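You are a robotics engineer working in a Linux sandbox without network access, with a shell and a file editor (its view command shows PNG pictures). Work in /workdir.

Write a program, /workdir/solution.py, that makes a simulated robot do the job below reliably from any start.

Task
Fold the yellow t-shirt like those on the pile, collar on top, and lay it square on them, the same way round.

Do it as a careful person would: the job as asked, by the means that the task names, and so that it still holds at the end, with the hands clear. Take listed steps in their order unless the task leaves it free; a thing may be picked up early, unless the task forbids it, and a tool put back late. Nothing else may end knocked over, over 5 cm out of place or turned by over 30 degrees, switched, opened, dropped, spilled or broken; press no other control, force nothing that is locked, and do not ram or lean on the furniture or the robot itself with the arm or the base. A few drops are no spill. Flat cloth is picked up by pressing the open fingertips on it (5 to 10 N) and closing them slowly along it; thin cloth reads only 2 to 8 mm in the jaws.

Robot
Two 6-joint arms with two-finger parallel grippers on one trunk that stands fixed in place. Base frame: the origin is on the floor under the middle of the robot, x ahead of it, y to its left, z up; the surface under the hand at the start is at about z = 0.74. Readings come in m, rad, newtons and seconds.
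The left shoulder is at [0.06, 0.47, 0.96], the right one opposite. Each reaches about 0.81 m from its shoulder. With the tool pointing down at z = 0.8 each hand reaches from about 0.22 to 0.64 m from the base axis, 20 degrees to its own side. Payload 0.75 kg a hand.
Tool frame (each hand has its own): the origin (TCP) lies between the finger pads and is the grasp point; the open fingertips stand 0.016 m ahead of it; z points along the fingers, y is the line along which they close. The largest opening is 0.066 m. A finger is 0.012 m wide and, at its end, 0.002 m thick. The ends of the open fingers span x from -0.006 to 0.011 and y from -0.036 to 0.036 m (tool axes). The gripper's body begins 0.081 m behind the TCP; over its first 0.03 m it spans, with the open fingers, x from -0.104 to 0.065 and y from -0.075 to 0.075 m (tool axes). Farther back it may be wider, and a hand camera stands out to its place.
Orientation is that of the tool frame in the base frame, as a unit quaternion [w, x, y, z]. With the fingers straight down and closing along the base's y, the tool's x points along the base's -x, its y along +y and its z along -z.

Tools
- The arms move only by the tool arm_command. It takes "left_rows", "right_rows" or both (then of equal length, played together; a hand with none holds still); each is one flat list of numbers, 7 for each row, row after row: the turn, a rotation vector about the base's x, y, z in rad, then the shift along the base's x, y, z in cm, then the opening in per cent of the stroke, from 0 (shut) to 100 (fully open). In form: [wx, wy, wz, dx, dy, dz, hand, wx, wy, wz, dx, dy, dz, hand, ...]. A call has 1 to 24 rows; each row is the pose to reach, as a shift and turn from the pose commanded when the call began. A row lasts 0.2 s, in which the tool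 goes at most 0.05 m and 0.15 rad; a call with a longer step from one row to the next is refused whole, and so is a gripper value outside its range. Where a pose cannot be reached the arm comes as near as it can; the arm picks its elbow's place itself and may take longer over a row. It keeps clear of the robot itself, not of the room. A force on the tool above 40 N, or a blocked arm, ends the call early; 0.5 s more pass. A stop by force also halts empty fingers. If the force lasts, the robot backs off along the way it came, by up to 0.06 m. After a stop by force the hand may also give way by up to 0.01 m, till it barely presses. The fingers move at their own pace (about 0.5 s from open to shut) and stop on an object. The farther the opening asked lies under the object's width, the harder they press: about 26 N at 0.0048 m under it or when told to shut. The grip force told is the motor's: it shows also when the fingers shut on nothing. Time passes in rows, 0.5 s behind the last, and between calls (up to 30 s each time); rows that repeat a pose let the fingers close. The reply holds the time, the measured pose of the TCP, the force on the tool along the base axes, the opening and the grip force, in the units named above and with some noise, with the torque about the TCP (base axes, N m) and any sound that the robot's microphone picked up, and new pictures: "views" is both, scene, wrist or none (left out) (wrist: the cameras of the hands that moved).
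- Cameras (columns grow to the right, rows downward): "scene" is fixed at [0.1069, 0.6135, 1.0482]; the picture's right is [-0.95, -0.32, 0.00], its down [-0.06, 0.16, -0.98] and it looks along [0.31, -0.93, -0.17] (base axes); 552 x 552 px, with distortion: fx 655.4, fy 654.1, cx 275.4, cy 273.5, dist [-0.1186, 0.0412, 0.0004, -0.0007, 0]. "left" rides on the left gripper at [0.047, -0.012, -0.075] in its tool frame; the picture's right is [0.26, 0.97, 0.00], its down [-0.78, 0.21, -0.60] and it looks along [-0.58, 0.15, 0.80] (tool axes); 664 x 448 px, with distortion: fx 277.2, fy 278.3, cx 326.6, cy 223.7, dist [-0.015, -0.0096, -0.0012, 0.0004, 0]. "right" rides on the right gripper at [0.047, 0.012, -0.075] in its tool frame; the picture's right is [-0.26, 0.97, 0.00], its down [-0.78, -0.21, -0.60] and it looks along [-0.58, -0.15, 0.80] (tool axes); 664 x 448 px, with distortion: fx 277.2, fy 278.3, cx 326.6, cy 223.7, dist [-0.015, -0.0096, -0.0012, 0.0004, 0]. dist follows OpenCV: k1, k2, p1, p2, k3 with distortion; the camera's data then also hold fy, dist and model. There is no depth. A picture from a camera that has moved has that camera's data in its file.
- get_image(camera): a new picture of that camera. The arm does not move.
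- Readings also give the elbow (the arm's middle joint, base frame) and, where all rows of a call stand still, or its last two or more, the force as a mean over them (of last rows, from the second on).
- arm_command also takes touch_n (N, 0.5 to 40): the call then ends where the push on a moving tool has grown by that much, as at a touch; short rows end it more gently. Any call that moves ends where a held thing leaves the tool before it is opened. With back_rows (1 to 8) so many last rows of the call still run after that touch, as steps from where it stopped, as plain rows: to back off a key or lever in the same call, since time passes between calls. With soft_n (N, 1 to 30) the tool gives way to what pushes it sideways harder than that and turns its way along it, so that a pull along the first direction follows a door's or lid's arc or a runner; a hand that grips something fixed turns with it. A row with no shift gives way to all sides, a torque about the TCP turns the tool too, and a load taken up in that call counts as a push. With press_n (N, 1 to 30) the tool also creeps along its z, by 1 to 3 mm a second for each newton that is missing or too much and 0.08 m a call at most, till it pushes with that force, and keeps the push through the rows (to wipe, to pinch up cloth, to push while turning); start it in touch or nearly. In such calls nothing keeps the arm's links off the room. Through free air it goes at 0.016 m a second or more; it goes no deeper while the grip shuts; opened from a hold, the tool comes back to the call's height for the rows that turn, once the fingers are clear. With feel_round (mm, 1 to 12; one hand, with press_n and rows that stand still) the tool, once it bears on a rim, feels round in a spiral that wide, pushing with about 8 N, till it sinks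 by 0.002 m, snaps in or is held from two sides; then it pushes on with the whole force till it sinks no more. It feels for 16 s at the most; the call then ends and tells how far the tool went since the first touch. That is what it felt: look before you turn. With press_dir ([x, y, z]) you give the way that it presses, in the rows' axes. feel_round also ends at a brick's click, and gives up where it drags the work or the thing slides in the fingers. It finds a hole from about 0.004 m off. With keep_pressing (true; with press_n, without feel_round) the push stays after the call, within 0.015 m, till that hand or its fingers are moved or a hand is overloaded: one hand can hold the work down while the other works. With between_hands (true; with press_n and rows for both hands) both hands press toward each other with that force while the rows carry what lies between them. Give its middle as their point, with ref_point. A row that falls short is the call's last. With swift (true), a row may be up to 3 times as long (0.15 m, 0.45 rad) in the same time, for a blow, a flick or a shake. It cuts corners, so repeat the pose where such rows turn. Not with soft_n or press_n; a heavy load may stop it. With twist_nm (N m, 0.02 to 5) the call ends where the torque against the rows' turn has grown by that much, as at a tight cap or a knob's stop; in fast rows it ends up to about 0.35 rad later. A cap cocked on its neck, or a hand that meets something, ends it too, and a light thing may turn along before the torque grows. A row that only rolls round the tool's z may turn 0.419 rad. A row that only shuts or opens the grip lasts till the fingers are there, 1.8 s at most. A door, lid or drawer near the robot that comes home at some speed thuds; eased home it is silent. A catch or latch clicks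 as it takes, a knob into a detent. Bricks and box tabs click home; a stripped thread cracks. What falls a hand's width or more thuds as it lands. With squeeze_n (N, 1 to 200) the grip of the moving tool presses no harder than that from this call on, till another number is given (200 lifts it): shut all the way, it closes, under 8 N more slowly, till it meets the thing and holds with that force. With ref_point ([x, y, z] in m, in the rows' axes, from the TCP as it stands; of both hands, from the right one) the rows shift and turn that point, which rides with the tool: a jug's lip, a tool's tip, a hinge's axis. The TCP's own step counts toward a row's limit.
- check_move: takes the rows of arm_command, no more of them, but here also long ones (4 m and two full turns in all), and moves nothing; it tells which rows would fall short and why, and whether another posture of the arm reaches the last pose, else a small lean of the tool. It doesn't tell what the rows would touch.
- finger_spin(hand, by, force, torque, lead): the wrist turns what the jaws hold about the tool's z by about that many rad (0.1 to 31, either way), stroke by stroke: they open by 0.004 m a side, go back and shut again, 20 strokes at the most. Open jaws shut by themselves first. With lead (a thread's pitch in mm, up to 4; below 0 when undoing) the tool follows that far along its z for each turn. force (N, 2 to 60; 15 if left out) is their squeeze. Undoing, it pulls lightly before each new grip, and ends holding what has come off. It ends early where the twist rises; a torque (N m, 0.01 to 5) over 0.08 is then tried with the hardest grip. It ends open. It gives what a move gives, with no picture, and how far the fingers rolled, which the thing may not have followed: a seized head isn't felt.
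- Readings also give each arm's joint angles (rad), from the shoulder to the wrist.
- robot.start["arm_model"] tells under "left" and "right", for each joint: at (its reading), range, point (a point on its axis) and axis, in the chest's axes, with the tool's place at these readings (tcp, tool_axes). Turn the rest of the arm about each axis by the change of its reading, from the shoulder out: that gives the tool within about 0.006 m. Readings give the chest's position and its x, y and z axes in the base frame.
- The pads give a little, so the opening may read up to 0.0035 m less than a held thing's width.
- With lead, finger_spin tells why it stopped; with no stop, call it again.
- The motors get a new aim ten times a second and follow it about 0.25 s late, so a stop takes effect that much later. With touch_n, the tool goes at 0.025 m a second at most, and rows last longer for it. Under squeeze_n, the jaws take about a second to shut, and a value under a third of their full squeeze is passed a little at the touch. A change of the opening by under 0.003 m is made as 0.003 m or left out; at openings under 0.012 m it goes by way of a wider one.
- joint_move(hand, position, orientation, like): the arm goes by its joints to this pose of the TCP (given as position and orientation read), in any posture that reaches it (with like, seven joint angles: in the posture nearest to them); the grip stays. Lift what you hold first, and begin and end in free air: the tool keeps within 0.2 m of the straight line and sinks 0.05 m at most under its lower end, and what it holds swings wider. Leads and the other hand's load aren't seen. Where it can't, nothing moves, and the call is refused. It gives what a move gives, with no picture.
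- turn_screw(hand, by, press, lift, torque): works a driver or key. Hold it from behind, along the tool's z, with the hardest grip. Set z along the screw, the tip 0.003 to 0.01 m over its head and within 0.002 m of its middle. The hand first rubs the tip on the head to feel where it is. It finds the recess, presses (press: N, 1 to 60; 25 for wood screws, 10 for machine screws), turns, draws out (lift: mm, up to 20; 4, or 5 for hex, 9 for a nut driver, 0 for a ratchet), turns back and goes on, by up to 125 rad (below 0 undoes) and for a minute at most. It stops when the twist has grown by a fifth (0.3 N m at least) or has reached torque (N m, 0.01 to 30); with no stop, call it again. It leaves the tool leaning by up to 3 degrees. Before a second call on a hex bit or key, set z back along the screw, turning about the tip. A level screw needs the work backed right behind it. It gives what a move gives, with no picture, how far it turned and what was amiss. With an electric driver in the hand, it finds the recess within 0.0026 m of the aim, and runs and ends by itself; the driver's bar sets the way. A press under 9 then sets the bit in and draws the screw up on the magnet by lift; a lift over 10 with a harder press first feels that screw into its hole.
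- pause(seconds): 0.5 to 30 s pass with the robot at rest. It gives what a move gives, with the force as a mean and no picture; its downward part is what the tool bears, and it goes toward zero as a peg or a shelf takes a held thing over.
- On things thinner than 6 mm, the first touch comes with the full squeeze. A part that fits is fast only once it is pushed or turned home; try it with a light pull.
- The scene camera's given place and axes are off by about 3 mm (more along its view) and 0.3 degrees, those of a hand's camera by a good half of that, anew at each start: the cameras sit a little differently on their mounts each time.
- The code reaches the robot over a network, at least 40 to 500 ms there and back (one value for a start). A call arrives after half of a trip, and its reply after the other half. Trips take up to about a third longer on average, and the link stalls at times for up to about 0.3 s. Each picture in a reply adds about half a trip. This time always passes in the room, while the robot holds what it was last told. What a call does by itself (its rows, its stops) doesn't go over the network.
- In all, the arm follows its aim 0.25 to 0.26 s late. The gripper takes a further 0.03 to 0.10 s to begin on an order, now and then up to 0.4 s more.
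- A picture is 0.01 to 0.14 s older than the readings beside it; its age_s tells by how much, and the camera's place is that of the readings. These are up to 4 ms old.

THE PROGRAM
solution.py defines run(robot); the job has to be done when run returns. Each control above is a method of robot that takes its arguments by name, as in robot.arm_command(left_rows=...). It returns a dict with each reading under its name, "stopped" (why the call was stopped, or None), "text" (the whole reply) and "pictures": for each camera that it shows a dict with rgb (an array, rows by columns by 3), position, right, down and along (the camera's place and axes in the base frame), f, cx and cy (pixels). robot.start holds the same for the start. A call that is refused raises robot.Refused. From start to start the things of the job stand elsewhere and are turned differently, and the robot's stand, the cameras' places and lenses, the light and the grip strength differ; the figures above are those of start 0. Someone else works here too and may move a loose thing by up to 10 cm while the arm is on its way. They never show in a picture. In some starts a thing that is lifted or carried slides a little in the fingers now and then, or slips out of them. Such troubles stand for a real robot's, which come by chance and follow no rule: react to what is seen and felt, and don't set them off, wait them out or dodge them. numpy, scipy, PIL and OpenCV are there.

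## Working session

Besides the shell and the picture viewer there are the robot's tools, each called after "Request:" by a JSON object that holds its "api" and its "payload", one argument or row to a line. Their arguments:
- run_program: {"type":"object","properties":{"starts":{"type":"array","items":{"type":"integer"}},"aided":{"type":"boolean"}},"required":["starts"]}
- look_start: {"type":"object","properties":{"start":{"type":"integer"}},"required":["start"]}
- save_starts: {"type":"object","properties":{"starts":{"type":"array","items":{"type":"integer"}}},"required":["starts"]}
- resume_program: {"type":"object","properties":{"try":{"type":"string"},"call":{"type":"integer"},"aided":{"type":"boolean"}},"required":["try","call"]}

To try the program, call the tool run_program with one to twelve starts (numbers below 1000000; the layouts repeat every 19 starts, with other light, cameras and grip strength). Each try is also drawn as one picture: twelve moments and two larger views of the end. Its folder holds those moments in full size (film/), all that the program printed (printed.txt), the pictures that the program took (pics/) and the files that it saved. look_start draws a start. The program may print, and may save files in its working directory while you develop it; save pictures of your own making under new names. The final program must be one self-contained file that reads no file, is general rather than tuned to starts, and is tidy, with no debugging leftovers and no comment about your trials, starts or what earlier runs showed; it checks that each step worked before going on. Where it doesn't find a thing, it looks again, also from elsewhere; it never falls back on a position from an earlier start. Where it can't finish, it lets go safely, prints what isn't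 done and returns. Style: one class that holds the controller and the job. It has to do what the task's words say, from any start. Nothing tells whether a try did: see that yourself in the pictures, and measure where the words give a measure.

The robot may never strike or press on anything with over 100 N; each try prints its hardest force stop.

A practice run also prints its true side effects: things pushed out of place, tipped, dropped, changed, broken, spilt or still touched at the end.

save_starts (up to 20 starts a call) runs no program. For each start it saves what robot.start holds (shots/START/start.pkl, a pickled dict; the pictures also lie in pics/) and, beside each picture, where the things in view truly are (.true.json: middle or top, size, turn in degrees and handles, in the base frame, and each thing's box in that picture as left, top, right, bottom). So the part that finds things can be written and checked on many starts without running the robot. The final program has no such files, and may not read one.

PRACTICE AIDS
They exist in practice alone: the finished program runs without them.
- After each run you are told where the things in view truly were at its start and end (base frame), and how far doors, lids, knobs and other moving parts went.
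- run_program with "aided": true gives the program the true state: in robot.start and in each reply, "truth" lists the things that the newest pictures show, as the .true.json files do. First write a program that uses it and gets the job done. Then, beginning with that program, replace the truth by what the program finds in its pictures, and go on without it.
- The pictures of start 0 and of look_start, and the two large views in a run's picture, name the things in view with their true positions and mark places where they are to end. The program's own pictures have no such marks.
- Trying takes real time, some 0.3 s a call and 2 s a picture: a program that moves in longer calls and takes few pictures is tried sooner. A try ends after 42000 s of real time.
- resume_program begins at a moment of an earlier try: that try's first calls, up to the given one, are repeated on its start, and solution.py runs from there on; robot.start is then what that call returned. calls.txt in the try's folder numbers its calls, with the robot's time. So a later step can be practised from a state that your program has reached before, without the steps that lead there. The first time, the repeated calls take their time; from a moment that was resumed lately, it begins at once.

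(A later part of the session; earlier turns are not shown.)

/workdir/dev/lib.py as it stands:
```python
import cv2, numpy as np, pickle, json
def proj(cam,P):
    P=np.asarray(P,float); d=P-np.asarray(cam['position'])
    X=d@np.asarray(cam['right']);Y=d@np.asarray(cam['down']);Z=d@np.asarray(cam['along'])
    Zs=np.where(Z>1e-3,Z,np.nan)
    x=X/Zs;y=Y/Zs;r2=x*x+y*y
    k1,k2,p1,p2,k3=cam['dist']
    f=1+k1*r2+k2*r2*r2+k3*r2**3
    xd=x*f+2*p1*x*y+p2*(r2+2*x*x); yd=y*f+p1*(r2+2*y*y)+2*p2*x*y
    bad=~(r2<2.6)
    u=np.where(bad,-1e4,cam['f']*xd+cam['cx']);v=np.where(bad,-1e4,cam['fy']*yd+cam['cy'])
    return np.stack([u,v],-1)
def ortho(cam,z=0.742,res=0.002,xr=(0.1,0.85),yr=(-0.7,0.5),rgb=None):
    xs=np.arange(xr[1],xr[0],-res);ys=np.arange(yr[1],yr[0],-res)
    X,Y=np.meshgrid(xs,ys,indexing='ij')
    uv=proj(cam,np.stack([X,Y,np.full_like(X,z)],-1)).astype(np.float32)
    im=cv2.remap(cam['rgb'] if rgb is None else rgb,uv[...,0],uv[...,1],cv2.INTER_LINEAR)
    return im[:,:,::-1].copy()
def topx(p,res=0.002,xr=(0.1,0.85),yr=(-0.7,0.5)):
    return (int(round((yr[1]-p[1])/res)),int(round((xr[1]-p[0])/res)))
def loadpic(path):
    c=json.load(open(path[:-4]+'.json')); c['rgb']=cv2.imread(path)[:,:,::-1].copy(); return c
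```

```bash
cd /workdir; sed -n 420,760p dev/core.py
```

```text
            return None, shape, 0.0
        cloth = self.filled(pieces[0])
        middle = np.argwhere(cloth).mean(0) * self.CELL + self.MAP_CORNER
        if shape is None:
            unit = cv2.contourArea(self.outline(self.T_SHIRT).astype(np.float32))
            shape = self.T_SHIRT * np.sqrt(cloth.sum() / unit) * self.CELL
        frames = [self.centred(shape, middle, angle) for angle in range(-180, 180, 6)]
        covers = [(area & cloth).sum() / (area | cloth).sum()
                  for area in (self.filled(to_table(frame, self.outline(shape))) for frame in frames)]
        return frames[int(np.argmax(covers))], shape, max(covers)

    def calibrate(self, views, frame, shape):
        """Finds the arms' errors, the table's height and the shirt's outline on which all the views agree."""
        rays = [self.edge_rays(view) for view in views]
        arm = [0.04, 0.02, 0.02, 0.08, 0.04, 0.05] + [0.006] * 3 + [0.002] * 3
        spread = np.r_[arm, arm, 0.004, 0.1, 0.1, 20, 0.3, 0, np.full(13, 0.01), np.full(3 * len(views), 0.004)]
        guess = np.r_[np.zeros(24), self.table, frame, 1, np.zeros(14 + 3 * len(views))]
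        working = [(hand, self.inverse(hand, np.array([x, y * SIDE[hand], 0.85]), down(0), self.arms[hand].at))
                   for hand in HANDS for x, y in ((0.3, 0.05), (0.5, 0.2), (0.3, 0.35))]

        def unpack(values):
            values = guess + values * spread
            return (dict(zip(HANDS, values[:24].reshape(2, 12))), values[24], values[25:28],
                    shape * values[28] + values[29:43].reshape(-1, 2), values[43:].reshape(-1, 3))

        def misses(values, outside=0):
            errors, *layout, play = unpack(values)
            cameras = [self.camera(view, errors[view.hand]) for view in views]
            return np.concatenate([self.off_outline((position, axes @ turn(slack)), some[outside], *layout)[0]
                                   for (position, axes), slack, some in zip(cameras, play, rays)])

        def usable(values):
            return misses(values, 1) - misses(values) > 0.4

        def prior(values):
            """The errors turn the tools by degrees, but shift them by millimetres only."""
            errors = unpack(values)[0]
            return np.r_[values, np.ravel([self.tool_error(hand, q, errors[hand])[0] for hand, q in working]) / 0.005]

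        values = self.robust_fit(misses, usable, prior, len(guess), (30, 25, 20, 15, 10, 8, 6, 4, 3, 2, 2))
        self.errors, self.table, self.frame, self.shape, _ = unpack(values)
        off = np.abs(misses(values))[usable(values)]
        return np.sum(off < 2) / max(np.sum(off < 15), 1)

    def fit_frame(self, views, frame, side=0):
        """Fits the flat outline, or only one side of it, to the views. Gives the frame and the share that fits."""
        sights = [(self.camera(view), self.edge_rays(view)) for view in views]
        spread = np.array([0.03, 0.03, 5])

        def found(values, outside=0):
            each = [self.off_outline(camera, rays[outside], self.table, frame + values * spread, self.shape)
                    for camera, rays in sights]
            return [np.concatenate(part) for part in zip(*each)]

        def usable(values):
            off, points = found(values)
            return (found(values, 1)[0] - off > 0.4) & (points[:, 1] * side >= -0.03)

        values = self.robust_fit(lambda v: found(v)[0], usable, lambda v: v, 3, (15, 10, 8, 6, 4, 3, 2, 2))
        off = np.abs(found(values)[0])[usable(values)]
        return frame + values * spread, np.sum(off < 2.5) / max(np.sum(off < 15), 30)

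    def cells(self, area):
        return np.argwhere(area) * self.CELL + self.MAP_CORNER

    def cloth_points(self):
        return to_frame(self.frame, self.cells(self.cloth))

    def survey(self, packet=False):
        """Looks at the shirt from above and keeps the map of where it lies; a packet's print counts as cloth."""
        for offset in self.OFFSETS:
            views = self.look("pile" if packet else "table", offset)
            self.yellow = self.cloth_map(views, 0.011 if packet else 0.004)[0]
            pieces = [self.filled(hull(outline) if packet else outline) for outline in self.patches(self.yellow)]
            shares = [(piece & self.cloth).sum() for piece in pieces]
            if any(shares):
                self.cloth = pieces[int(np.argmax(shares))]
                return views
        raise Trouble("the shirt isn't to be seen on the table")

    @staticmethod
    def span(points, axis, at):
        """The ends of a cut through the points where one coordinate has this value."""
        cut = points[np.abs(points[:, axis] - at) < 0.008, 1 - axis]
        if len(cut) < 50:
            raise Trouble("the shirt hasn't the shape that it should have by now")
        return np.percentile(cut, [0.2, 99.8])

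    def measure(self, area, roughly):
        """An oblong area's frame, in its middle and with about this bearing, and its size."""
        cells = self.cells(area)
        middle, _, angle = cv2.minAreaRect(cells.astype(np.float32) * 1000)
        frame = np.r_[np.array(middle) / 1000, roughly + wrap(angle - roughly, 90)]
        points = to_frame(frame, cells)
        stations = np.linspace(-0.33, 0.28, 7) * np.ptp(points[:, 0])
        sides = np.array([self.span(points, 0, u) for u in stations])
        slope, offset = np.polyfit(stations, sides.mean(1), 1)
        ends = np.median([self.span(points, 1, offset + v) for v in np.linspace(-0.04, 0.04, 5)], axis=0)
        frame = np.r_[to_table(frame, [ends.mean(), offset]), wrap(frame[2] + np.degrees(np.arctan(slope)))]
        return SimpleNamespace(frame=frame, length=ends[1] - ends[0], width=np.median(sides[:, 1] - sides[:, 0]),
                               outline=to_frame(frame, hull(cells)), area=area)

    def still_there(self, view, height):
        """Whether the cloth round the fingers lies as the last survey saw it."""
        cloth, seen = self.cloth_map([view], height)
        disc = self.filled(view.tcp[:2] + 0.1 * heading(np.arange(0, 360, 15)).T)
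        near = disc & seen & ~self.widened(self.pile.area, 0.05)
        wrong = (cloth & ~self.widened(self.yellow, 0.02)) | (~cloth & ~self.widened(~self.yellow, 0.02))
        return (wrong & near).sum() * self.CELL ** 2 < 0.0008

    def widened(self, area, margin):
        return cv2.distanceTransform((~area).astype(np.uint8), cv2.DIST_L2, 3) * self.CELL <= margin

    def pile_area(self, view, height):
        """Where the view shows the whole of a second piece of cloth, with any print on it."""
        cloth, seen = self.cloth_map([view], height)
        for outline in self.patches(cloth & ~self.widened(self.cloth, 0.01)):
            area = self.filled(hull(outline))
            if 0.02 < area.sum() * self.CELL ** 2 < 0.1 and seen[self.widened(area, 0.004)].all():
                return area
        return None

    def pile_height(self, views, area):
        """The height at which the views show the same pattern on the pile's top."""
        top = ~self.widened(~area, 0.015)
        heights, likeness = np.arange(0.008, 0.12, 0.003), []
        for height in heights:
            common = top & np.all([self.from_above(view, view.free, height) > 0.99 for view in views], axis=0)
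            greys = [cv2.GaussianBlur(self.from_above(view, view.grey, height), (0, 0), 2)[common] for view in views]
            likeness.append(np.corrcoef(greys)[0, 1] if common.sum() > top.sum() / 3 else 0)
        return heights[np.argmax(likeness)] if max(likeness) > 0.5 else None

    def find_pile(self, views):
        """Measures the pile. Its frame points to the collars, at the end that lies away from the chest print."""
        for offset in self.OFFSETS:
            views = self.look("pile", offset) if any(offset) else views
            area = self.pile_area(views[1], 0.03)
            height = None if area is None else self.pile.height if self.pile else self.pile_height(views, area)
            area = self.pile_area(views[1], height - 0.008) if height else None
            if area is None:
                continue
            printed = ~self.widened(~area, 0.012) & ~self.cloth_map(views[1:], height)[0]
            if printed.sum() * self.CELL ** 2 > 0.001:
                self.pile = self.measure(area, bearing(self.cells(area).mean(0) - self.cells(printed).mean(0)))
                self.pile.height, self.pile.view = height, views[1]
                return
        raise Trouble("the pile isn't to be seen")

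    def pattern(self, view, frame, height):
        """The light and dark on the top of a folded shirt."""
        grey = cv2.GaussianBlur(self.from_above(view, view.grey, height), (0, 0), 6)
        grid = np.mgrid[-0.09:0.091:0.01, -0.05:0.051:0.01].reshape(2, -1).T
        return grey[tuple(np.round((to_table(frame, grid) - self.MAP_CORNER) / self.CELL).astype(int).T)]

    def place_on_pile(self, view):
        """The packet's frame in the pile's, from where it makes the pile's outline larger."""
        def outline(some_view):
            cloth = self.cloth_map([some_view], self.pile.height + 0.012)[0]
            pieces = [to_frame(self.pile.frame, hull(piece)) for piece in self.patches(cloth)]
            if not pieces:
                raise Trouble("the pile isn't to be seen")
            return min(pieces, key=lambda piece: np.linalg.norm(piece.mean(0)))

        bearings = np.arange(0, 360, 7.5)
        before, now = extents(outline(self.pile.view), bearings), extents(outline(view), bearings)
        shifts, turns = np.mgrid[-0.06:0.061:0.002, -0.06:0.151:0.002].reshape(2, -1).T, np.arange(-25, 26)
        packets = [extents(self.folded.outline, bearings - by) for by in turns]
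        misses = np.array([((np.maximum(before, packet + shifts @ heading(bearings)) - now) ** 2).mean(1)
                           for packet in packets])
        cost = misses + 0.01 * ((shifts ** 2).sum(1) + (0.002 * turns[:, None]) ** 2)
        by, shift = np.unravel_index(cost.argmin(), cost.shape)
        if np.sqrt(misses[by, shift]) > 0.011 or abs(turns[by]) == turns.max():
            raise Trouble("the shirt has come apart on the pile")
        return np.r_[shifts[shift], turns[by]]

    # ------------------------------------------------------------------ handling cloth

    def hover(self, paths, thickness):
        """Takes the hands to just over the cloth and makes sure that nobody has moved it."""
        self.move(paths, hold=1, **({"views": "wrist"} if self.wary else {}))
        if self.wary and not all(self.still_there(self.take(hand), thickness / 2) for hand in paths):
            before = self.cells(self.cloth).mean(0)
            self.withdraw()
            self.survey(packet=thickness > 0.015)
            self.frame = self.frame + np.r_[self.cells(self.cloth).mean(0) - before, 0]
            raise Trouble("the shirt seems to have been moved")

    def press(self, paths, force, **options):
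        self.move(paths, press_n=force, press_dir=[0, 0, -1], **options)

    @staticmethod
    def grip(anchor, outward, rotation, opening, spare=0.0, scoop=0.0):
        """A pinch: one finger rests at the anchor, the other comes from this bearing, both go so far beyond.

        As it shuts, the tool leans by the scoop's degrees, which keeps the sliding fingertip on the table."""
        return SimpleNamespace(anchor=anchor, outward=outward, rotation=rotation, opening=opening, spare=spare,
                               scoop=scoop)

    def pinch(self, grips, thickness, force=7):
        """Pinches up the cloth's edge: one finger rests on the cloth and the other slides in from the table."""
        def half_gap(grip):
            """From the resting fingertip to the middle between the open ones."""
            axis = grip.rotation[:, 1]
            return axis * np.sign(axis[:2] @ heading(grip.outward)) * grip.opening / 200 * self.STROKE

        def over(grip, height):
            reach = half_gap(grip)
            position = self.above(grip.anchor + reach[:2], height + abs(reach[2]), grip.rotation)
            return position, grip.rotation, grip.opening

        def shut(hand, grip):
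            """The lower fingertip keeps its height."""
            reach, leaned = half_gap(grip), tilt(-grip.scoop, grip.outward) @ grip.rotation
            shift = np.r_[reach[:2] + grip.spare * heading(grip.outward), abs(reach[2])]
            return self.aim[hand][0] - shift + self.TIP * (grip.rotation - leaned)[:, 2], leaned, 0

        self.hover({hand: [over(grip, 0.06)] for hand, grip in grips.items()}, thickness)
        for _ in range(self.TRIES):
            self.settle({hand: [over(grip, 0.013)] for hand, grip in grips.items()}, step=0.025)
            self.press({hand: [STAY] for hand in grips}, force, rows=6)
            self.press({hand: [shut(hand, grip)] for hand, grip in grips.items()}, force, rows=7, hold=1)
            grips = {hand: grip for hand, grip in grips.items() if not self.holds(hand)}
            if not grips:
                return
            for grip in grips.values():
                wider = min(0.007, (1 - grip.opening / 100) * self.STROKE)
                grip.anchor = grip.anchor - wider * heading(grip.outward)
                grip.opening, grip.spare = grip.opening + 100 * wider / self.STROKE, grip.spare + 0.007 - wider
            self.move({hand: [(self.aim[hand][0] + 0.02 * UP, None, grip.opening), over(grip, 0.045)]
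                       for hand, grip in grips.items()}, rows=2)
        raise Trouble("the fingers get no hold of the cloth")

    def holds(self, hand, least=0.0008):
        return self.reading[hand + "_grip_width"] > least

    def carry(self, paths, **options):
        self.move(paths, **options)
        if not all(self.holds(hand) for hand in paths):
            raise Trouble("the cloth has slipped out of the fingers")

    def let_go(self, ways):
        """Takes the hands from where they are along steps: a shift in the shirt's frame, a rise, an opening."""
        paths = {}
        for hand, way in ways.items():
            position, rotation, _ = self.aim[hand]
            tips = position + self.TIP * rotation[:, 2]
            frame, height = np.r_[tips[:2], self.frame[2]], tips[2] - self.table
            paths[hand] = [self.pose(hand, to_table(frame, (u, v)), height + rise, rotation, opening)
                           for u, v, rise, opening in way]
        self.move(paths, step=0.03)

    def withdraw(self):
        """Puts down whatever the hands hold, opens them and lifts them clear."""
        for hand in HANDS:
            position, rotation = self.true_pose(hand)
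            self.aim[hand] = (position, rotation, self.aim[hand][2])
            if self.aim[hand][2] == 0 and self.holds(hand):
                floor = self.pile.height if cv2.pointPolygonTest(
                    hull(self.cells(self.widened(self.pile.area, 0.05))), self.tips(hand).tolist(), False) > 0 else 0
                self.settle({hand: [(np.r_[position[:2], min(position[2], self.table + floor + 0.06)], None, None)]})
        self.settle({hand: [(None, None, 60)] for hand in HANDS}, rows=3)
        self.move({hand: [(np.r_[self.aim[hand][0][:2], max(self.aim[hand][0][2], self.table + 0.15)], None, None)]
                   for hand in HANDS})

    def shove(self, way, yaw, height):
        """Slides the cloth with the right hand's open fingertips. way: places, and the turn made by then."""
        hand = "right"

        def at(place, by, level):
            rotation = self.level(hand, place, yaw + by)
            return self.above(place, level, rotation), rotation, 100

        approach = self.pose(hand, way[0][0] - [0, 0.04], 0.22, down(yaw / 2), 100)
        self.hover({hand: [approach, at(*way[0], height + 0.06)]}, 2 * height)
        self.settle({hand: [at(*way[0], height + 0.007)]}, step=0.025)
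        self.press({hand: [STAY]}, 3, rows=4)
        low = self.aim[hand][0][2] + self.TIP * self.aim[hand][1][2, 2] - self.table
        self.press({hand: [at(place, by, low) for place, by in way[1:]]}, 3, step=0.03, rows=2, hold=1)
        place, by = way[-1]
        away = self.pose(hand, place - [0.02, 0.03], 0.2, down((yaw + by) / 2), 100)
        self.settle({hand: [at(place, by, height + 0.06), away]})

    # ------------------------------------------------------------------ the job

    def achieve(self, act, fault):
        """Acts till a new look finds no fault. After a mishap the hands let go before they look."""
        for attempt in range(self.TRIES):
            self.wary = attempt == 0
            try:
                act()
            except Trouble as mishap:
                print(f"Looking again: {mishap}.")
                self.withdraw()
            found = fault()
            if not found:
                return
        raise Trouble(found)

    def find_shirt_and_pile(self):
        views = [self.take(hand) for hand in HANDS]
        for offset in self.OFFSETS:
            views += self.look("near", offset) + self.look("pile", offset) + self.look("table", offset)
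            frame, shape, cover = self.rough_frame(views[-2:])
            if cover > 0.6 and self.calibrate(views, frame, shape) > 0.85:
                self.cloth = self.filled(to_table(self.frame, self.outline(self.shape)))
                self.yellow = self.cloth
                return self.find_pile(views[-4:-2])
            views, self.errors = [], {hand: np.zeros(12) for hand in HANDS}
        raise Trouble("no flat T-shirt is to be seen")

    def slide_flat_shirt(self):
        """Draws the flat shirt, by the end that leads, to where both hands reach its corners."""
        length = self.shape[self.NECK, 0]
        shifts = [to_table(self.FLAT_PLACE, (u, 0)) - to_table(self.frame, (u, 0)) for u in (0, length)]
        by_collar = shifts[0][0] > 0 if abs(shifts[0][0]) > 0.015 else abs(shifts[1][1]) > abs(shifts[0][1])
        along, across = (0.78 if by_collar else 0.22) * length, 0.78 * self.shape[self.HEM, 1]
        spots = {hand: (along, SIDE[hand] * across) for hand in HANDS}
        starts = {hand: to_table(self.frame, spot) for hand, spot in spots.items()}
        ends = {hand: to_table(self.FLAT_PLACE, spot) for hand, spot in spots.items()}
        turned = {hand: self.pose(hand, 1.1 * ends[hand] - 0.1 * starts[hand], 0.0, down(0), 0)[1] for hand in HANDS}
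        self.hover({hand: [self.pose(hand, starts[hand], 0.07, turned[hand], 0)] for hand in HANDS}, 0.003)
        self.settle({hand: [self.pose(hand, starts[hand], 0.012, turned[hand], 0)] for hand in HANDS}, step=0.03)
        self.press({hand: [STAY] for hand in HANDS}, 4, rows=4)
        self.press({hand: [(self.aim[hand][0] + np.r_[1.1 * (ends[hand] - starts[hand]), 0], None, None)]
                    for hand in HANDS}, 4, rows=5, hold=1)
        self.let_go({hand: [(0, 0, 0.03, 0), (-0.03, 0.03 * SIDE[hand], 0.09, 50)] for hand in HANDS})

    def flat_shirt_fault(self):
        views = self.survey()
        guess = self.centred(self.shape, self.cells(self.cloth).mean(0), self.frame[2])
        self.frame, share = self.fit_frame(views, guess)
        if share < 0.7:
            self.frame, share = self.fit_frame(views, self.rough_frame(views, self.shape)[0])
        if share < 0.5:
            raise Trouble("the shirt no longer lies flat")
        return None if self.in_flat_place() else "the flat shirt won't slide into the hands' reach"

    def in_flat_place(self):
        return np.all(np.abs(self.frame - self.FLAT_PLACE) < [0.02, 0.035, 7])

    def side_spots(self, near):
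```

```bash
cd /workdir; sed -n 760,1080p dev/core.py
```

```text
    def side_spots(self, near):
        """Where a side is taken, in the shirt's frame: the near hand at the cuff, the far hand at the hem's corner."""
        side = SIDE[near]
        low, high = self.shape[[self.CUFF_LOW, self.CUFF_HIGH]] * [1, side]
        slant = bearing(high - low)
        along, across = self.CORNER_BITE
        return {near: (low + high) / 2 - self.CUFF_BITE * heading(slant + 90 * side),
                OTHER[near]: np.array([along, side * (self.shape[self.HEM, 1] - across)])}, slant

    def still_out(self, near):
        """The hands whose parts of this side lie unfolded."""
        points = self.cloth_points()
        return [hand for hand, spot in self.side_spots(near)[0].items()
                if np.sum(np.linalg.norm(points - spot, axis=1) < 0.01) * self.CELL ** 2 > 0.00015]

    def fold_side(self, near, lines):
        """Folds in the near hand's side. lines: how far from the middle, at the hem and at the sleeve."""
        far, side, angle, hands = OTHER[near], SIDE[near], self.frame[2], self.still_out(near)
        if not hands:
            return
        spots, slant = self.side_spots(near)
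        cuff, corner = to_table(self.frame, [spots[near], spots[far]])
        yaw, diagonal = angle + 55 * side, angle + 145 * side
        grips = {near: self.grip(cuff, angle + slant + 90 * side, self.level(near, cuff, angle + slant), 60),
                 far: self.grip(corner, diagonal, self.level(far, corner + 0.019 * heading(diagonal), yaw), 58)}
        approach = {near: self.pose(near, cuff, 0.14, down(angle + slant), 60),
                    far: self.pose(far, to_table(self.frame, (0.045, 0.05 * side)), 0.14, down(yaw), 60)}
        self.move({hand: [approach[hand]] for hand in hands})
        self.pinch({hand: grips[hand] for hand in hands}, 0.003)

        def bow(hand, line, rise, end_height, over, turned):
            flap, start = abs(spots[hand][1]) - line - 0.003, self.tips(hand)
            return [self.pose(hand, start + part * (2 * flap + over) * heading(angle - 90 * side),
                              0.002 + rise * flap * np.sin(np.pi * part) + end_height * part, turned(part), 0)
                    for part in np.linspace(0, 1, 7)[1:]]

        first, last = turn_between(down(yaw), grips[far].rotation), turn_between(np.eye(3), tilt(28, angle + 90 * side))
        bows = {near: (lines[1], 0.75, 0.03, -0.008, lambda part: down(angle + slant * (1 - 2 * part))),
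                far: (lines[0], 0.9, 0.022, 0.001,
                      lambda part: turn(first + part * (last - first)) @ down(yaw - side * part * 82))}
        self.carry({hand: bow(hand, *bows[hand]) for hand in hands}, step=0.028)
        self.settle({hand: [STAY] for hand in hands})
        sweeps = {near: [(0, 0, 0.002, 35), (-0.002, -0.004, 0.004, 45), (-0.012, -0.025, 0.01, 45),
                         (-0.02, -0.025, 0.04, 45), (-0.05, -0.01, 0.11, 60)],
                  far: [(0, 0, 0.002, 25), (0, -0.004, 0.004, 40), (-0.006, -0.018, 0.01, 40),
                        (-0.006, -0.022, 0.04, 40), (0.02, -0.08, 0.1, 60)]}
        self.let_go({hand: np.array(sweeps[hand]) * [1, side, 1, 1] for hand in hands})

    def side_fault(self, near):
        """Looks at the side just folded; the frame follows the part of the outline that still lies flat."""
        views = self.survey()
        if near == "right" or self.still_out(near):
            self.frame = self.fit_frame(views, self.frame, SIDE["left"])[0]
        if self.still_out(near):
            return f"the shirt's {near} side won't fold in"
        if np.percentile(self.cloth_points()[:, 1] * SIDE[near], 99) > self.pile.width / 2 + 0.06:
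            raise Trouble(f"the shirt's {near} side lies crumpled")
        return None

    def fold_sides(self):
        """The folds are aimed a little wide, because each flap draws the shirt along."""
        lines = self.pile.width / 2 + np.array(self.WIDE)

        def first_side():
            if len(self.still_out("right")) == 2 and not self.in_flat_place():
                self.achieve(self.slide_flat_shirt, self.flat_shirt_fault)
            self.fold_side("right", lines)

        self.achieve(first_side, lambda: self.side_fault("right"))
        points = self.cloth_points()
        creases = np.array([-self.span(points, 0, part * self.shape[self.NECK, 0])[0] for part in (0.09, 0.72)])
        second = lines - 0.003 + np.clip((lines - 0.013 - creases) / 2, -0.005, 0.005)
        self.achieve(lambda: self.fold_side("left", second), lambda: self.side_fault("left"))
        self.measure_folded()

    def measure_folded(self):
        self.folded = self.measure(self.cloth, self.frame[2])
        self.frame = self.folded.frame

    def draw_strip(self):
        """Draws the strip, by the end that leads, to where the hands reach its shoulders."""
        goal = np.array([self.COLLAR_X - self.folded.length / 2, 0.0, 0.0])
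        spot = (np.sign(goal[0] - self.frame[0]) * (self.folded.length / 2 - 0.12), 0)
        start, end = to_table(self.frame, spot), to_table(goal, spot)
        self.shove([(start, 0), (start + [1.06, 1.0] * (end - start), -self.frame[2] / 2)], self.frame[2], 0.004)

    def strip_fault(self):
        self.survey()
        self.measure_folded()
        return None if self.strip_in_place() else "the strip won't slide into the hands' reach"

    def strip_in_place(self):
        collar = np.r_[to_table(self.frame, (self.folded.length / 2, 0)), self.frame[2]]
        return np.all(np.abs(collar - [self.COLLAR_X, 0, 0]) < [0.014, 0.025, 8])

    def push_strip(self):
        """The shut fingers press the half-rolled strip on the table and slide it outward."""
        shift = np.r_[self.PUSH * heading(self.frame[2]), 0]
        self.settle({hand: [STAY] for hand in HANDS})
        self.press({hand: [STAY] for hand in HANDS}, 3, rows=4)
        self.press({hand: [(self.aim[hand][0] + shift, None, None)] for hand in HANDS}, 3, rows=5, hold=1)
        for hand in HANDS:
            self.resync(hand)

    def find_hem(self):
        """The middle of the hem in the strip's frame, from the hands' newest pictures; None if it lies beyond them."""
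        cloth, seen = self.cloth_map([self.take(hand) for hand in HANDS], 0.004)
        pieces = self.patches(cloth)
        if not pieces:
            return None
        points, bare = (to_frame(self.frame, self.cells(area)) for area in (self.filled(pieces[0]), seen))
        hem, border = (np.median([self.span(some, 1, v)[0] for v in np.linspace(-0.05, 0.05, 5)])
                       for some in (points, bare))
        return np.array([hem, self.span(points, 0, hem + 0.03).mean()]) if hem > border + 0.01 else None

    def fold_collar(self):
        """Both hands take the shoulders and roll the strip over onto the hem, low, so that the sleeves stay in."""
        if not self.strip_in_place():
            self.achieve(self.draw_strip, self.strip_fault)
        angle, points, length = self.frame[2], self.cloth_points(), self.folded.length
        (bite, inset), first_slant, last_slant = self.SHOULDER_BITE, 30, -15
        right, left = self.span(points, 0, length / 2 - 0.035)
        spread, opening = (left - right) / 2 - inset, 100 * (bite + 0.018) / self.STROKE
        grips, spots = {}, {}

        def turned(hand, slant, aside, ahead):
            outward = angle + SIDE[hand] * slant
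            return tilt(ahead, outward) @ tilt(aside, outward - 90 * SIDE[hand]) @ down(outward + 90 * SIDE[hand])

        for hand, side in SIDE.items():
            v = (left + right) / 2 + side * spread
            spots[hand] = np.array([self.span(points, 1, v + 0.008 * side)[1] - bite, v])
            anchor, outward = to_table(self.frame, spots[hand]), angle + side * first_slant
            aside = next((lean for lean in range(32, 42) if self.reaches(
                hand, anchor + 0.02 * heading(outward), 0.0, turned(hand, first_slant, lean, -5))), 42)
            grips[hand] = self.grip(anchor, outward, turned(hand, first_slant, aside, -5), opening)
        self.move({hand: [self.pose(hand, to_table(self.frame, spots[hand] + [-0.06, 0.07 * SIDE[hand]]), 0.15,
                                    grip.rotation, 70)] for hand, grip in grips.items()})
        self.pinch(grips, 0.01)

        def follow(steps, **options):
            """steps: the middle between the hands, their height, and how they are slanted and leaned."""
            self.carry({hand: [self.pose(hand, to_table(self.frame, (u, v + side * (spread + self.TAUT))), height,
                                         turned(hand, slant, 32, ahead), 0) for u, v, height, slant, ahead in steps]
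                        for hand, side in SIDE.items()}, step=0.032, **options)

        start, middle = np.mean(list(spots.values()), axis=0)
        rest, pushed = 0.17 - length / 2, self.PUSH - length / 2
        for height in self.ROLLS:
            follow([(start - 0.008, middle, 0.035, first_slant, 0), (start - 0.05, middle, height + 0.01, 15, 5),
                    (start - 0.02 - height, middle, height, 0, 10), (rest + 0.02, 0, height, 0, 10),
                    (rest, 0, 0.022, 0, 10)])
            self.push_strip()
            follow([(rest + self.PUSH - 0.005, 0, 0.07, 0, 10), (pushed + 0.1, 0, height, 0, 10)],
                   hold=1, views="wrist")
            hem = self.find_hem()
            if hem is not None and hem[0] > pushed - 0.045:
                break
            follow([(start - 0.05, middle, height, 15, 5), (start, middle, 0.03, first_slant, 0)])
        else:
            raise Trouble("the strip slides along instead of rolling over")
        end, across = hem + [bite - self.LAP, -self.CREEP]
        follow([(end + 0.025, across, height - 0.005, last_slant, 10), (end, across, 0.032, last_slant, 10)])
        self.settle({hand: [STAY] for hand in HANDS})
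        back, out = 0.015 * heading(-last_slant)
        sweep = np.array([(0, 0, 0.002, 35), (-0.3 * back, 0.3 * out, 0.004, 45), (-back, out, 0.012, 45),
                          (-back, out + 0.012, 0.04, 45), (0.04, 0.1, 0.1, 60)])
        self.let_go({hand: sweep * [1, side, 1, 1] for hand, side in SIDE.items()})

    def collar_fault(self):
        """Looks whether the strip has become a packet; its frame then points to the collar."""
        views = self.survey(packet=True)
        self.measure_folded()
        share = self.folded.length / self.shape[self.NECK, 0]
        if share > 0.85:
            self.strip_fault()
            return "the shoulders won't fold down"
        if abs(share - 0.5) > 0.12 or abs(self.folded.width - self.pile.width) > 0.07:
            raise Trouble("the shirt has folded up askew")
        self.frame = self.frame + [0, 0, 180]
        self.find_pile(views)
        return None

    def stage(self):
        """The place beside the pile from which the packet is lifted."""
        x, y = to_table(self.pile.frame, (0, (self.pile.width + self.folded.width) / 2 + 0.07))
        return np.array([max(x, self.PACKET_X), y + 0.3 * max(self.PACKET_X - x, 0)])

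    def turn_packet(self):
        """Turns the packet the pile's way round and slides it beside the pile. The cloth lags behind the fingers."""
        if self.stage()[1] < self.pile.frame[1] + self.pile.width:
            raise Trouble("the pile is in the way to its left side")
        by = wrap(self.pile.frame[2] - self.frame[2] + 50) - 50
        by += np.clip(by / 5, -10, 10)
        pivot = np.array([0.41, max(-0.06, self.pile.frame[1] + 0.3)])
        turning = [(pivot, by * part / 6) for part in (1, 3, 5)] if abs(by) > 30 else []
        start, self.frame = self.frame[:2], np.r_[self.stage(), self.pile.frame[2]]
        self.shove([(start, 0), *turning, (self.frame[:2], by)], -by / 2, 0.011)
        self.cloth = self.filled(to_table(self.frame, self.folded.outline))

    def packet_fault(self):
        """Looks whether the packet lies beside the pile, and the same way round."""
        views = self.survey(packet=True)
        self.measure_folded()
        self.find_pile(views)
        own = self.pattern(views[1], self.frame, 0.02)
        model = self.pattern(self.pile.view, self.pile.frame, self.pile.height)
        if np.corrcoef(own[::-1], model)[0, 1] > max(np.corrcoef(own, model)[0, 1], 0.1) + 0.4:
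            self.frame = self.frame + [0, 0, 180]
        if np.linalg.norm(self.frame[:2] - self.stage()) > 0.045 or abs(wrap(self.frame[2] - self.pile.frame[2])) > 16:
            return "the packet won't turn the pile's way round"
        return None

    def lift_side(self, along):
        """Pinches the packet's right side and lifts it a little. Gives how much of its width the fingers have taken.

        If only the upper half has come, that is put back, and the next pinch will be deeper."""
        hand, angle = "right", self.frame[2]
        bite = self.bites.pop(0)
        edge = np.median([self.span(self.cloth_points(), 0, u)[0] for u in np.linspace(-0.05, 0.07, 7)])
        anchor = to_table(self.frame, (along, edge + bite))
        self.move({hand: [self.pose(hand, anchor, 0.16, down(angle), 100)]})
        leaned = tilt(self.LEAN, angle + 90) @ self.level(hand, anchor, angle)
        self.pinch({hand: self.grip(anchor, angle - 90, leaned, 100, spare=0.003, scoop=self.SCOOP)}, 0.03, force=self.FORCE)
        place = self.tips(hand) + 0.015 * heading(self.pile.frame[2] - 90)
        self.carry({hand: [self.pose(hand, place, 0.05, down(self.pile.frame[2]), 0)]}, step=0.025)
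        if self.bites and not self.holds(hand, self.BOTH_HALVES):
            self.carry({hand: [self.pose(hand, place, 0.025, down(angle), 0)]}, step=0.025)
            self.release_side()
            raise Trouble("the fingers have only the packet's upper half")
        return bite

    def release_side(self):
        """Opens the right hand and brushes the pinched fold outward."""
        self.settle({"right": [STAY]})
        self.let_go({"right": [(0, 0, 0.001, 35), (0, -0.005, 0.002, 45), (0, -0.02, 0.008, 45), (0, -0.02, 0.04, 45),
                               (0, 0, 0.14, 100)]})

    def lay_on_pile(self):
        """Draws the packet by its right side up onto the pile.

        The hand stays high till the trailing edge is on top, so that the pile isn't dragged along."""
        hand, pile, along = "right", self.pile, self.ALONG
        trail = self.folded.width - self.lift_side(along) + 0.014
        u, v = to_frame(pile.frame, self.tips(hand))
        goal, left, low, high = along, self.folded.width / 2, pile.height + 0.025, pile.height + 0.09

        def across(height):
            """Where the hand is at this height when the trailing edge lies at the pile's left edge."""
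            return left - np.sqrt(trail ** 2 - (height - low) ** 2) + 0.022 * (height - low) / (high - low)

        way = [((u + goal) / 2, v - 0.03, 0.75 * high), (goal, left + 0.02, high)]
        way += [(goal, across(height), height) for height in np.linspace(high, low, 3)]
        self.carry({hand: [self.pose(hand, to_table(pile.frame, (u, v)), height, down(pile.frame[2]), 0)
                           for u, v, height in way]}, step=0.025)
        self.frame = pile.frame
        self.release_side()

    def laying_fault(self):
        view = self.look("pile")[1]
        beside = self.cloth_map([view], 0.011)[0] & self.cloth & ~self.widened(self.pile.area, 0.04)
        if beside.sum() > 0.5 * self.cloth.sum():
            self.frame = self.folded.frame
            self.packet_fault()
            return "the packet won't come up onto the pile"
        self.fit = self.place_on_pile(view)
        return None

    def nudge(self):
        """Pushes the shirt toward the pile's middle, and some way beyond, since its layers give."""
        shift, by = -self.fit[:2], -self.fit[2]
        beyond = 0.02 * shift / max(np.linalg.norm(shift), 0.02)
        self.wary = False
        start, end = to_table(self.pile.frame, [-shift, beyond])
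        self.shove([(start, 0), (end, by + np.clip(by, -8, 8))], self.pile.frame[2] - by, self.pile.height + 0.018)

    def square_fault(self):
        self.fit = self.place_on_pile(self.look("pile")[1])
        return None if np.all(np.abs(self.fit) < [0.021, 0.021, 11]) else "the shirt won't slide square onto the pile"

    def pat(self, spot):
        def over(height):
            place = to_table(self.pile.frame, self.fit[:2] + spot)
            return {"right": [self.pose("right", place, self.pile.height + height, down(self.pile.frame[2]), 60)]}

        self.move(over(0.085))
        self.settle(over(0.022), step=0.025)
        self.press({"right": [STAY]}, 3, rows=4)
        self.settle(over(0.085), step=0.03)

    def tidy_up(self):
        """Pats down the shirt's sides, which the lift has arched, and sets it square if it isn't."""
        for spot in self.PATS:
            self.pat(spot)
        if self.square_fault():
            self.achieve(self.nudge, self.square_fault)

    def run(self):
        steps = [("finding the shirt and the pile", self.find_shirt_and_pile),
                 ("drawing the shirt into reach", lambda: self.achieve(self.slide_flat_shirt, self.flat_shirt_fault)),
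                 ("folding in the sides", self.fold_sides),
                 ("folding the collar end over", lambda: self.achieve(self.fold_collar, self.collar_fault)),
                 ("turning it the pile's way round", lambda: self.achieve(self.turn_packet, self.packet_fault)),
                 ("laying it on the pile", lambda: self.achieve(self.lay_on_pile, self.laying_fault)),
                 ("smoothing and squaring it", self.tidy_up)]
        for number, (_, step) in enumerate(steps):
            try:
                step()
            except (Trouble, self.robot.Refused) as trouble:
                print(f"Not done, because {trouble}: {', '.join(name for name, _ in steps[number:])}.")
                with suppress(Trouble, self.robot.Refused):
                    self.withdraw()
                return
        print("The shirt lies folded on the pile.")


def run(robot):
    ShirtFolder(robot).run()
```

```bash
cd /workdir; ls runs | tail -15; ls runs/035_start144 runs/035_start144/pics | head -80; cat runs/035_start144/printed.txt | tail -20; cat dev/wrap.py; cat dev/build.sh; cat dev/judge.py; cat dev/cal_view.py
```

```text
032_start133
033_start133
034_start133
035_start138
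035_start139
035_start140
035_start141
035_start142
035_start143
035_start144
035_start145
035_start146
035_start147
035_start148
035_start149
runs/035_start144:
calls.txt
film
film.png
log.pkl
notes.txt
pics
printed.txt
solution.py
trace.txt

runs/035_start144/pics:
000_left.json
000_left.png
000_right.json
000_right.png
000_scene.json
000_scene.png
001_left.json
001_left.png
001_right.json
001_right.png
002_left.json
002_left.png
002_right.json
002_right.png
004_left.json
004_left.png
004_right.json
004_right.png
005_left.json
005_left.png
005_right.json
005_right.png
012_left.json
012_left.png
012_right.json
012_right.png
015_left.json
015_left.png
015_right.json
015_right.png
024_left.json
024_left.png
024_right.json
024_right.png
025_scene.json
025_scene.png
027_left.json
027_left.png
027_right.json
027_right.png
036_left.json
036_left.png
036_right.json
036_right.png
038_scene.json
038_scene.png
039_right.json
039_right.png
045_left.json
045_left.png
045_right.json
045_right.png
048_left.json
048_left.png
048_right.json
048_right.png
059_left.json
059_left.png
059_right.json
059_right.png
064_left.json
064_left.png
064_right.json
064_right.png
066_scene.json
066_scene.png
068_right.json
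068_right.png
The shirt lies folded on the pile.


# ---------------------------------------------------------------- development wrapper
import pickle, traceback, time, sys
PILES={0: (0.365, -0.436, 1.0), 1: (0.428, -0.442, 25.0), 2: (0.326, -0.366, 5.0), 3: (0.39, -0.423, -9.0), 4: (0.354, -0.459, 3.0), 5: (0.359, -0.391, -11.0), 6: (0.411, -0.396, 3.0), 7: (0.338, -0.36, 0.0), 8: (0.345, -0.434, -23.0), 9: (0.42, -0.429, 12.0), 10: (0.378, -0.439, 23.0), 11: (0.36, -0.429, -6.0), 12: (0.408, -0.432, -3.0), 13: (0.34, -0.441, 24.0), 14: (0.382, -0.425, 17.0), 15: (0.374, -0.437, -2.0), 16: (0.402, -0.404, -3.0), 17: (0.417, -0.408, -6.0), 18: (0.396, -0.398, -1.0)}
def caller(n=2): return sys._getframe(n).f_code.co_name
class Dev(ShirtFolder):
    def __init__(s, robot, key=None):
        super().__init__(robot); s.log=[('start',robot.start,{})]; s.tr=open('trace.txt','w'); s.nt=open('notes.txt','w'); s.count={}; s.t0=time.time()
        s.key=None; s.vary()
    def vary(s):
        s.P={**getattr(s,'P',{}),**OVER.get('all',{}),**OVER.get(s.key,{})}
        for k,v in s.P.items():
            if k.isupper(): setattr(s,k,v)
    def state(s):
        small=lambda o: None if o is None else {k:v for k,v in vars(o).items() if k not in('area','view')}
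        return dict(errors=dict(s.errors),table=s.table,frame=s.frame,shape=s.shape,aim=dict(s.aim),sent=dict(s.sent),pile=small(s.pile),folded=small(s.folded))
    def send(s, batch, options):
        try: return super().send(batch, options)
        finally:
            r=s.reading; t=f"t={r['time']} real={time.time()-s.t0:.0f} rows={len(next(iter(batch.values())))} {options} stop={r.get('stopped')}"
            for h in batch:
                p,R=s.true_pose(h); t+=f"\n   {h[0]} tip={(p+s.TIP*R[:,2]-s.table*UP).round(3)} aim-p={((s.aim[h][0]-p)*1000).round(0)} dR={np.degrees(turn_between(R,s.aim[h][1])).round(0)} F={r[h+'_contact_force']} w={r[h+'_grip_width']}"
            odd=[l for l in r.get('text','').split('\n') if not l.startswith(('left_','right_','chest','time','left joints','right joints','truth'))]
            s.tr.write(t+(f"\n   TEXT {str(odd)[:300]}" if odd else '')+'\n'); s.tr.flush()
            rep=dict(r)
            if 'views' not in options: rep['pictures']={}
            rep.pop('arm_model',None); s.log.append(('call',rep,s.state()))
    def note(s, tag, *what, pic=True):
        s.count[tag]=s.count.get(tag,0)+1; tag+=str(s.count[tag]) if s.count[tag]>1 or tag in('pinch','side','lay','sq') else ''
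        fmt=lambda w: w if isinstance(w,str) else str(np.round(np.array(w,float),4 if tag.startswith(('pinch','lay','hung','laid')) else 3).tolist()).replace(' ','')
        line=f"{tag} t={s.reading['time']:.0f} "+' '.join(map(fmt,what)); s.nt.write(line+'\n'); s.nt.flush(); s.tr.write('== '+line+'\n')
        rep=dict(s.reading); rep.pop('arm_model',None); last=[x[1]['pictures'] for x in s.log if x[1].get('pictures') and x[0]=='call'][-1:]
        rep['pictures']=dict(last[0]) if last else {}
        if pic: g=s.robot.get_image(camera='scene'); rep['pictures'].update(g['pictures']); rep['scene_truth']=g.get('truth')
        s.log.append((tag,rep,s.state()))
    def widths(s,hands): return [s.reading[h+'_grip_width'] for h in hands]
    def size(s): return [*s.frame,s.folded.length,s.folded.width]
    def find_shirt_and_pile(s):
        super().find_shirt_and_pile(); p=s.pile; s.key=min(PILES,key=lambda k:np.linalg.norm((np.array(PILES[k])-p.frame-[0,.003,0])*[1,1,.003])); s.vary()
        s.note('cal',[s.table,*s.frame],'pile',[*p.frame,p.length,p.width,p.height],f"key {s.key} {OVER.get(s.key,'')}",pic=False)
    def flat_shirt_fault(s): r=super().flat_shirt_fault(); s.note('slid',s.frame,str(r),pic=False); return r
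    def side_fault(s,near):
        r=super().side_fault(near); pts=s.cloth_points(); s.note('side',s.frame,[np.diff(s.span(pts,0,u))[0] for u in(.04,.13,.22,.31,.39)],str(r)); return r
    def strip_fault(s): r=super().strip_fault(); s.note('back',s.size(),str(r),pic=False); return r
    def collar_fault(s): r=super().collar_fault(); s.note('packet',s.size(),str(r)); return r
    def packet_fault(s): r=super().packet_fault(); s.note('spun',s.size(),s.pile.frame,str(r)); return r
    def place_on_pile(s,view):
        r='apart'
        try: r=super().place_on_pile(view); return r
        finally: s.note('sq',r)
    def withdraw(s): s.note('withdraw',caller(),repr(sys.exc_info()[1])); return super().withdraw()
    def press(s,paths,force,**o):
        super().press(paths,force,**o)
        if caller()=='pinch' and 'hold' in o: s.note('pinch',s.widths(paths),pic=False)
    def carry(s,paths,**o):
        super().carry(paths,**o)
        if caller()=='follow': s.note('hung' if 'views' in o else 'laid',s.widths(paths),pic=False)
        if caller() in('lay_on_pile','lift_side'): s.note('lay',s.widths(paths),pic=True)
    def find_hem(s): r=super().find_hem(); s.note('hem','None' if r is None else to_table(s.frame,r),pic=False); return r
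    def pat(s,spot):
        super().pat(spot); s.move({'right':[STAY]},views='wrist'); tr=[t for t in s.reading.get('truth') or [] if t['name']=='yellow t-shirt']
        s.note('pat',spot,*[[t['top_z'],t['centre'][2]] for t in tr],pic=False)
def bench(robot):
    import base64,zlib
    first,st=pickle.loads(zlib.decompress(base64.b64decode(STATE))); now=robot.start
    d=Dev(SimpleNamespace(start=first)); d.robot=robot; d.reading.update(now)
    for k in('errors','table','frame','shape','aim','sent'): setattr(d,k,st[k])
    d.pile=SimpleNamespace(**st['pile']); d.folded=SimpleNamespace(**st['folded']); d.cloth=d.filled(to_table(d.frame,d.folded.outline))
    d.bites=list(d.PACKET_BITES); d.wary=False
    def truth(F):
        s=[t for t in d.log[-1][1].get('scene_truth') or [] if t['name']=='yellow t-shirt'][0]; loc=lambda p:np.round(1000*np.c_[to_frame(F,np.array(p)[:,:2]),np.array(p)[:,2]-.74]).astype(int).tolist()
        return f"ctr {loc([s['centre']])} hem {loc(s['own_corners'][:2])} neck {loc([s['neck']])}"
    try:
        d.packet_fault(); F=d.frame.copy(); print(OVER.get('all'),'before',truth(F))
        if d.P.get('full'):
            d.achieve(d.lay_on_pile,d.laying_fault); d.note('end'); print('end',truth(d.pile.frame),d.fit)
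        else:
            d.bites=d.bites[:1]; d.lift_side(d.ALONG); print('w',d.reading['right_grip_width'],'lifted',truth(F))
    except Exception: print(traceback.format_exc()[-600:])
    finally: pickle.dump(d.log,open('log.pkl','wb')); d.nt.close(); d.tr.close()
def run(robot):
    if robot.start['time']>1: return bench(robot)
    d=Dev(robot)
    try: d.run(); d.note('end')
    except Exception: print(traceback.format_exc()[-200:]); d.nt.write(traceback.format_exc())
    finally: pickle.dump(d.log,open('log.pkl','wb')); d.nt.close(); d.tr.close()
#!/bin/bash
# usage: build.sh "python dict of overrides"
cd /workdir; cat dev/core.py dev/wrap.py > solution.py; echo "OVER=${1:-{\}}" >> solution.py; python3 -m py_compile solution.py && echo built
"""plain runs: the right camera's last picture in the pile's frame (found in its earlier picture from the same pose), box and +-25 mm"""
import sys,json,os; sys.path.insert(0,'/workdir/dev')
from cal_view import *
from base import PILES
S=1100
def load(p): c=json.load(open(p[:-3]+'json')); c['rgb']=cv2.imread(p); return c
def grid(half=(.15,.13)): return np.stack(np.meshgrid(np.linspace(half[0],-half[0],int(2*half[0]*S)),np.linspace(half[1],-half[1],int(2*half[1]*S)),indexing='ij'),-1)
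def top(c,F,h,G=None):
    G=grid() if G is None else G; uv=proj(c,np.dstack([to_table(F,G),np.full(G.shape[:2],h)])).astype(np.float32); return cv2.remap(c['rgb'],uv[...,0],uv[...,1],cv2.INTER_CUBIC)
def mask(im):
    b,g,_=cv2.split(cv2.GaussianBlur(im.astype(np.float32),(0,0),1.5)); m=(((g-b)/np.minimum(g+b+10,280)>.22)&(g>18)).astype(np.uint8)
    cs=cv2.findContours(cv2.morphologyEx(m,cv2.MORPH_OPEN,np.ones((7,7))),cv2.RETR_EXTERNAL,cv2.CHAIN_APPROX_NONE)[0]
    mid=np.array(m.shape[::-1])/2; return min([c for c in cs if cv2.contourArea(c)>9000],key=lambda c:np.linalg.norm(c[:,0].mean(0)-mid))
def right(r): return [load(p) for p in sorted(glob.glob(r+'/pics/*_right.png'))]
def fix(r):
    """turns the camera so that the pile, in its first picture from the pile view, lies where it truly does"""
    P=np.array(PILES[int(r.split('start')[1])%19],float); cs=right(r); last=cs[-1]; same=[c for c in cs if np.linalg.norm(np.subtract(c['position'],last['position']))<.03]
    first=same[0]; G=grid((.2,.19)); R=np.eye(3)
    def turned(c): return {**c,**{k:R@np.array(c[k]) for k in('right','down','along')}}
    for _ in range(3):
        o=cv2.convexHull(mask(top(turned(first),P,.775,G)))[:,0]; pts=G[o[:,1],o[:,0]]; (cu,cv),_,a=cv2.minAreaRect(pts.astype(np.float32)*1000)
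        ray=lambda p:(lambda d:d/np.linalg.norm(d))(np.r_[p,.775]-first['position'])
        a0,a1=ray(to_table(P,np.array([cu,cv])/1000)),ray(P[:2]); R=turn(np.cross(a0,a1))@R; R=turn(a1*np.radians(wrap(a,90))*.9)@R
    return P,[turned(c) for c in same]
def draw(im,name,box=True):
    im=np.clip(im*min(2.2,235/max(np.percentile(im[...,2],97),1)),0,255).astype(np.uint8).copy(); px=lambda u,v:(int((.13-v)*S),int((.15-u)*S))
    for m,col in((0,(255,255,255)),(.025,(0,0,255)),(-.025,(0,0,255)))*box: cv2.rectangle(im,px(.1145+m,.0945+m),px(-.1145-m,-.0945-m),col,1)
    cv2.putText(im,name,(3,12),0,0.42,(255,255,255),1); return im
def sheet(tiles,n):
    while len(tiles)%n: tiles.append(np.zeros_like(tiles[0]))
    cv2.imwrite('/workdir/dev/s.png',np.vstack([np.hstack(tiles[i:i+n]) for i in range(0,len(tiles),n)]))
if __name__=='__main__':
    tiles=[]
    for r in runs(sys.argv[1]):
        P,cs=fix(r); n=r.split('start')[1]; G=grid((.2,.19)); out=[]
        for c,h in((cs[0],.775),(cs[-1],.797)):
            o=mask(top(c,P,h,G))[:,0]; p=G[o[:,1],o[:,0]]*1000; out.append('u %4.0f..%3.0f v %4.0f..%3.0f size %3.0f x %3.0f'%(p[:,0].min(),p[:,0].max(),p[:,1].min(),p[:,1].max(),*np.ptp(p,axis=0)))
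        print(n,'pile',out[0],'| end',out[1]); tiles.append(draw(top(cs[-1],P,.797),n))
    sheet(tiles,4)
"""calibrated top views: cal_view.py runglob H tag:cam:x0,x1,y0,y1[:height] ... [/n]"""
import sys,pickle,glob,re; sys.path.insert(0,'/workdir/dev')
from core import *
from lib import proj
class R: pass
def restore(L,i):
    r=R(); r.start=L[0][1]; f=ShirtFolder(r); tag,rep,st=L[i]; f.reading.update(rep)
    for k in('errors','table','frame','shape'):
        if k in st: setattr(f,k,st[k])
    return f
def runs(g): return sorted([r for x in g.split(',') for r in glob.glob('/workdir/runs/'+x)],key=lambda s:(s[:17],int(re.findall(r'start(\d+)',s)[0])))
def picture(L,i,cam):
    """the newest picture of cam at or before entry i, with the entry that took it"""
    for j in range(i,-1,-1):
        if cam in (L[j][1].get('pictures') or {}) and (cam=='scene' or L[j][0] in('call','start')): return j
if __name__=='__main__':
    H=int(sys.argv[2]); specs=[a for a in sys.argv[3:] if not a.startswith('/')]; per=int(([a[1:] for a in sys.argv[3:] if a.startswith('/')] or [1])[0]); rows=[]
    for r in runs(sys.argv[1]):
        L=pickle.load(open(r+'/log.pkl','rb')); row=[]
        for sp in specs:
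            a=sp.split(':'); idx=[i for i,x in enumerate(L) if x[0]==a[0]]; cam=a[1]; box=a[2] if len(a)>2 else ''
            if box=='pile': p=L[idx[-1] if idx else -1][2]['pile']['frame']; box=f"{p[0]-.17},{p[0]+.17},{p[1]-.15},{p[1]+.15}"
            if box and box[0]!='p': x0,x1,y0,y1=map(float,box.split(',')); W=int(H*(y1-y0)/(x1-x0))
            elif box: l,t,rr,b=map(int,box[1:].split(',')); W=int(H*(rr-l)/(b-t))
            else: W=H if cam=='scene' else int(H*1.48)
            im=np.zeros((H,W,3),np.uint8)
            if idx:
                j=picture(L,idx[-1],cam); c=dict(L[j][1]['pictures'][cam]); im=c['rgb']
                if box and box[0]!='p':
                    f=restore(L,j); f.errors=L[idx[-1]][2]['errors']
                    if cam!='scene': pos,ax=f.camera(f.take(cam)); c.update(position=pos,right=ax[0],down=ax[1],along=ax[2])
                    X,Y=np.meshgrid(np.linspace(x1,x0,2*H),np.linspace(y1,y0,2*W),indexing='ij')
                    uv=proj(c,np.stack([X,Y,np.full_like(X,.74+(float(a[3]) if len(a)>3 else .008))],-1)).astype(np.float32); im=cv2.remap(im,uv[...,0],uv[...,1],cv2.INTER_CUBIC)
                elif box: im=im[t:b,l:rr]
                elif cam!='scene': im=im[::-1,::-1]
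                im=cv2.resize(np.ascontiguousarray(im[...,::-1]),(W,H),interpolation=cv2.INTER_AREA if im.shape[0]>H else cv2.INTER_CUBIC)
                im=np.clip(im*min(2.2,235/max(np.percentile(im[...,2],97),1)),0,255).astype(np.uint8)
            cv2.putText(im,r.split('start')[1]+' '+a[0],(3,12),0,0.42,(255,255,255),1); row.append(im)
        rows.append(np.hstack(row))
    while len(rows)%per: rows.append(np.zeros_like(rows[0]))
    cv2.imwrite('/workdir/dev/s.png',np.vstack([np.hstack(rows[i:i+per]) for i in range(0,len(rows),per)]))
```

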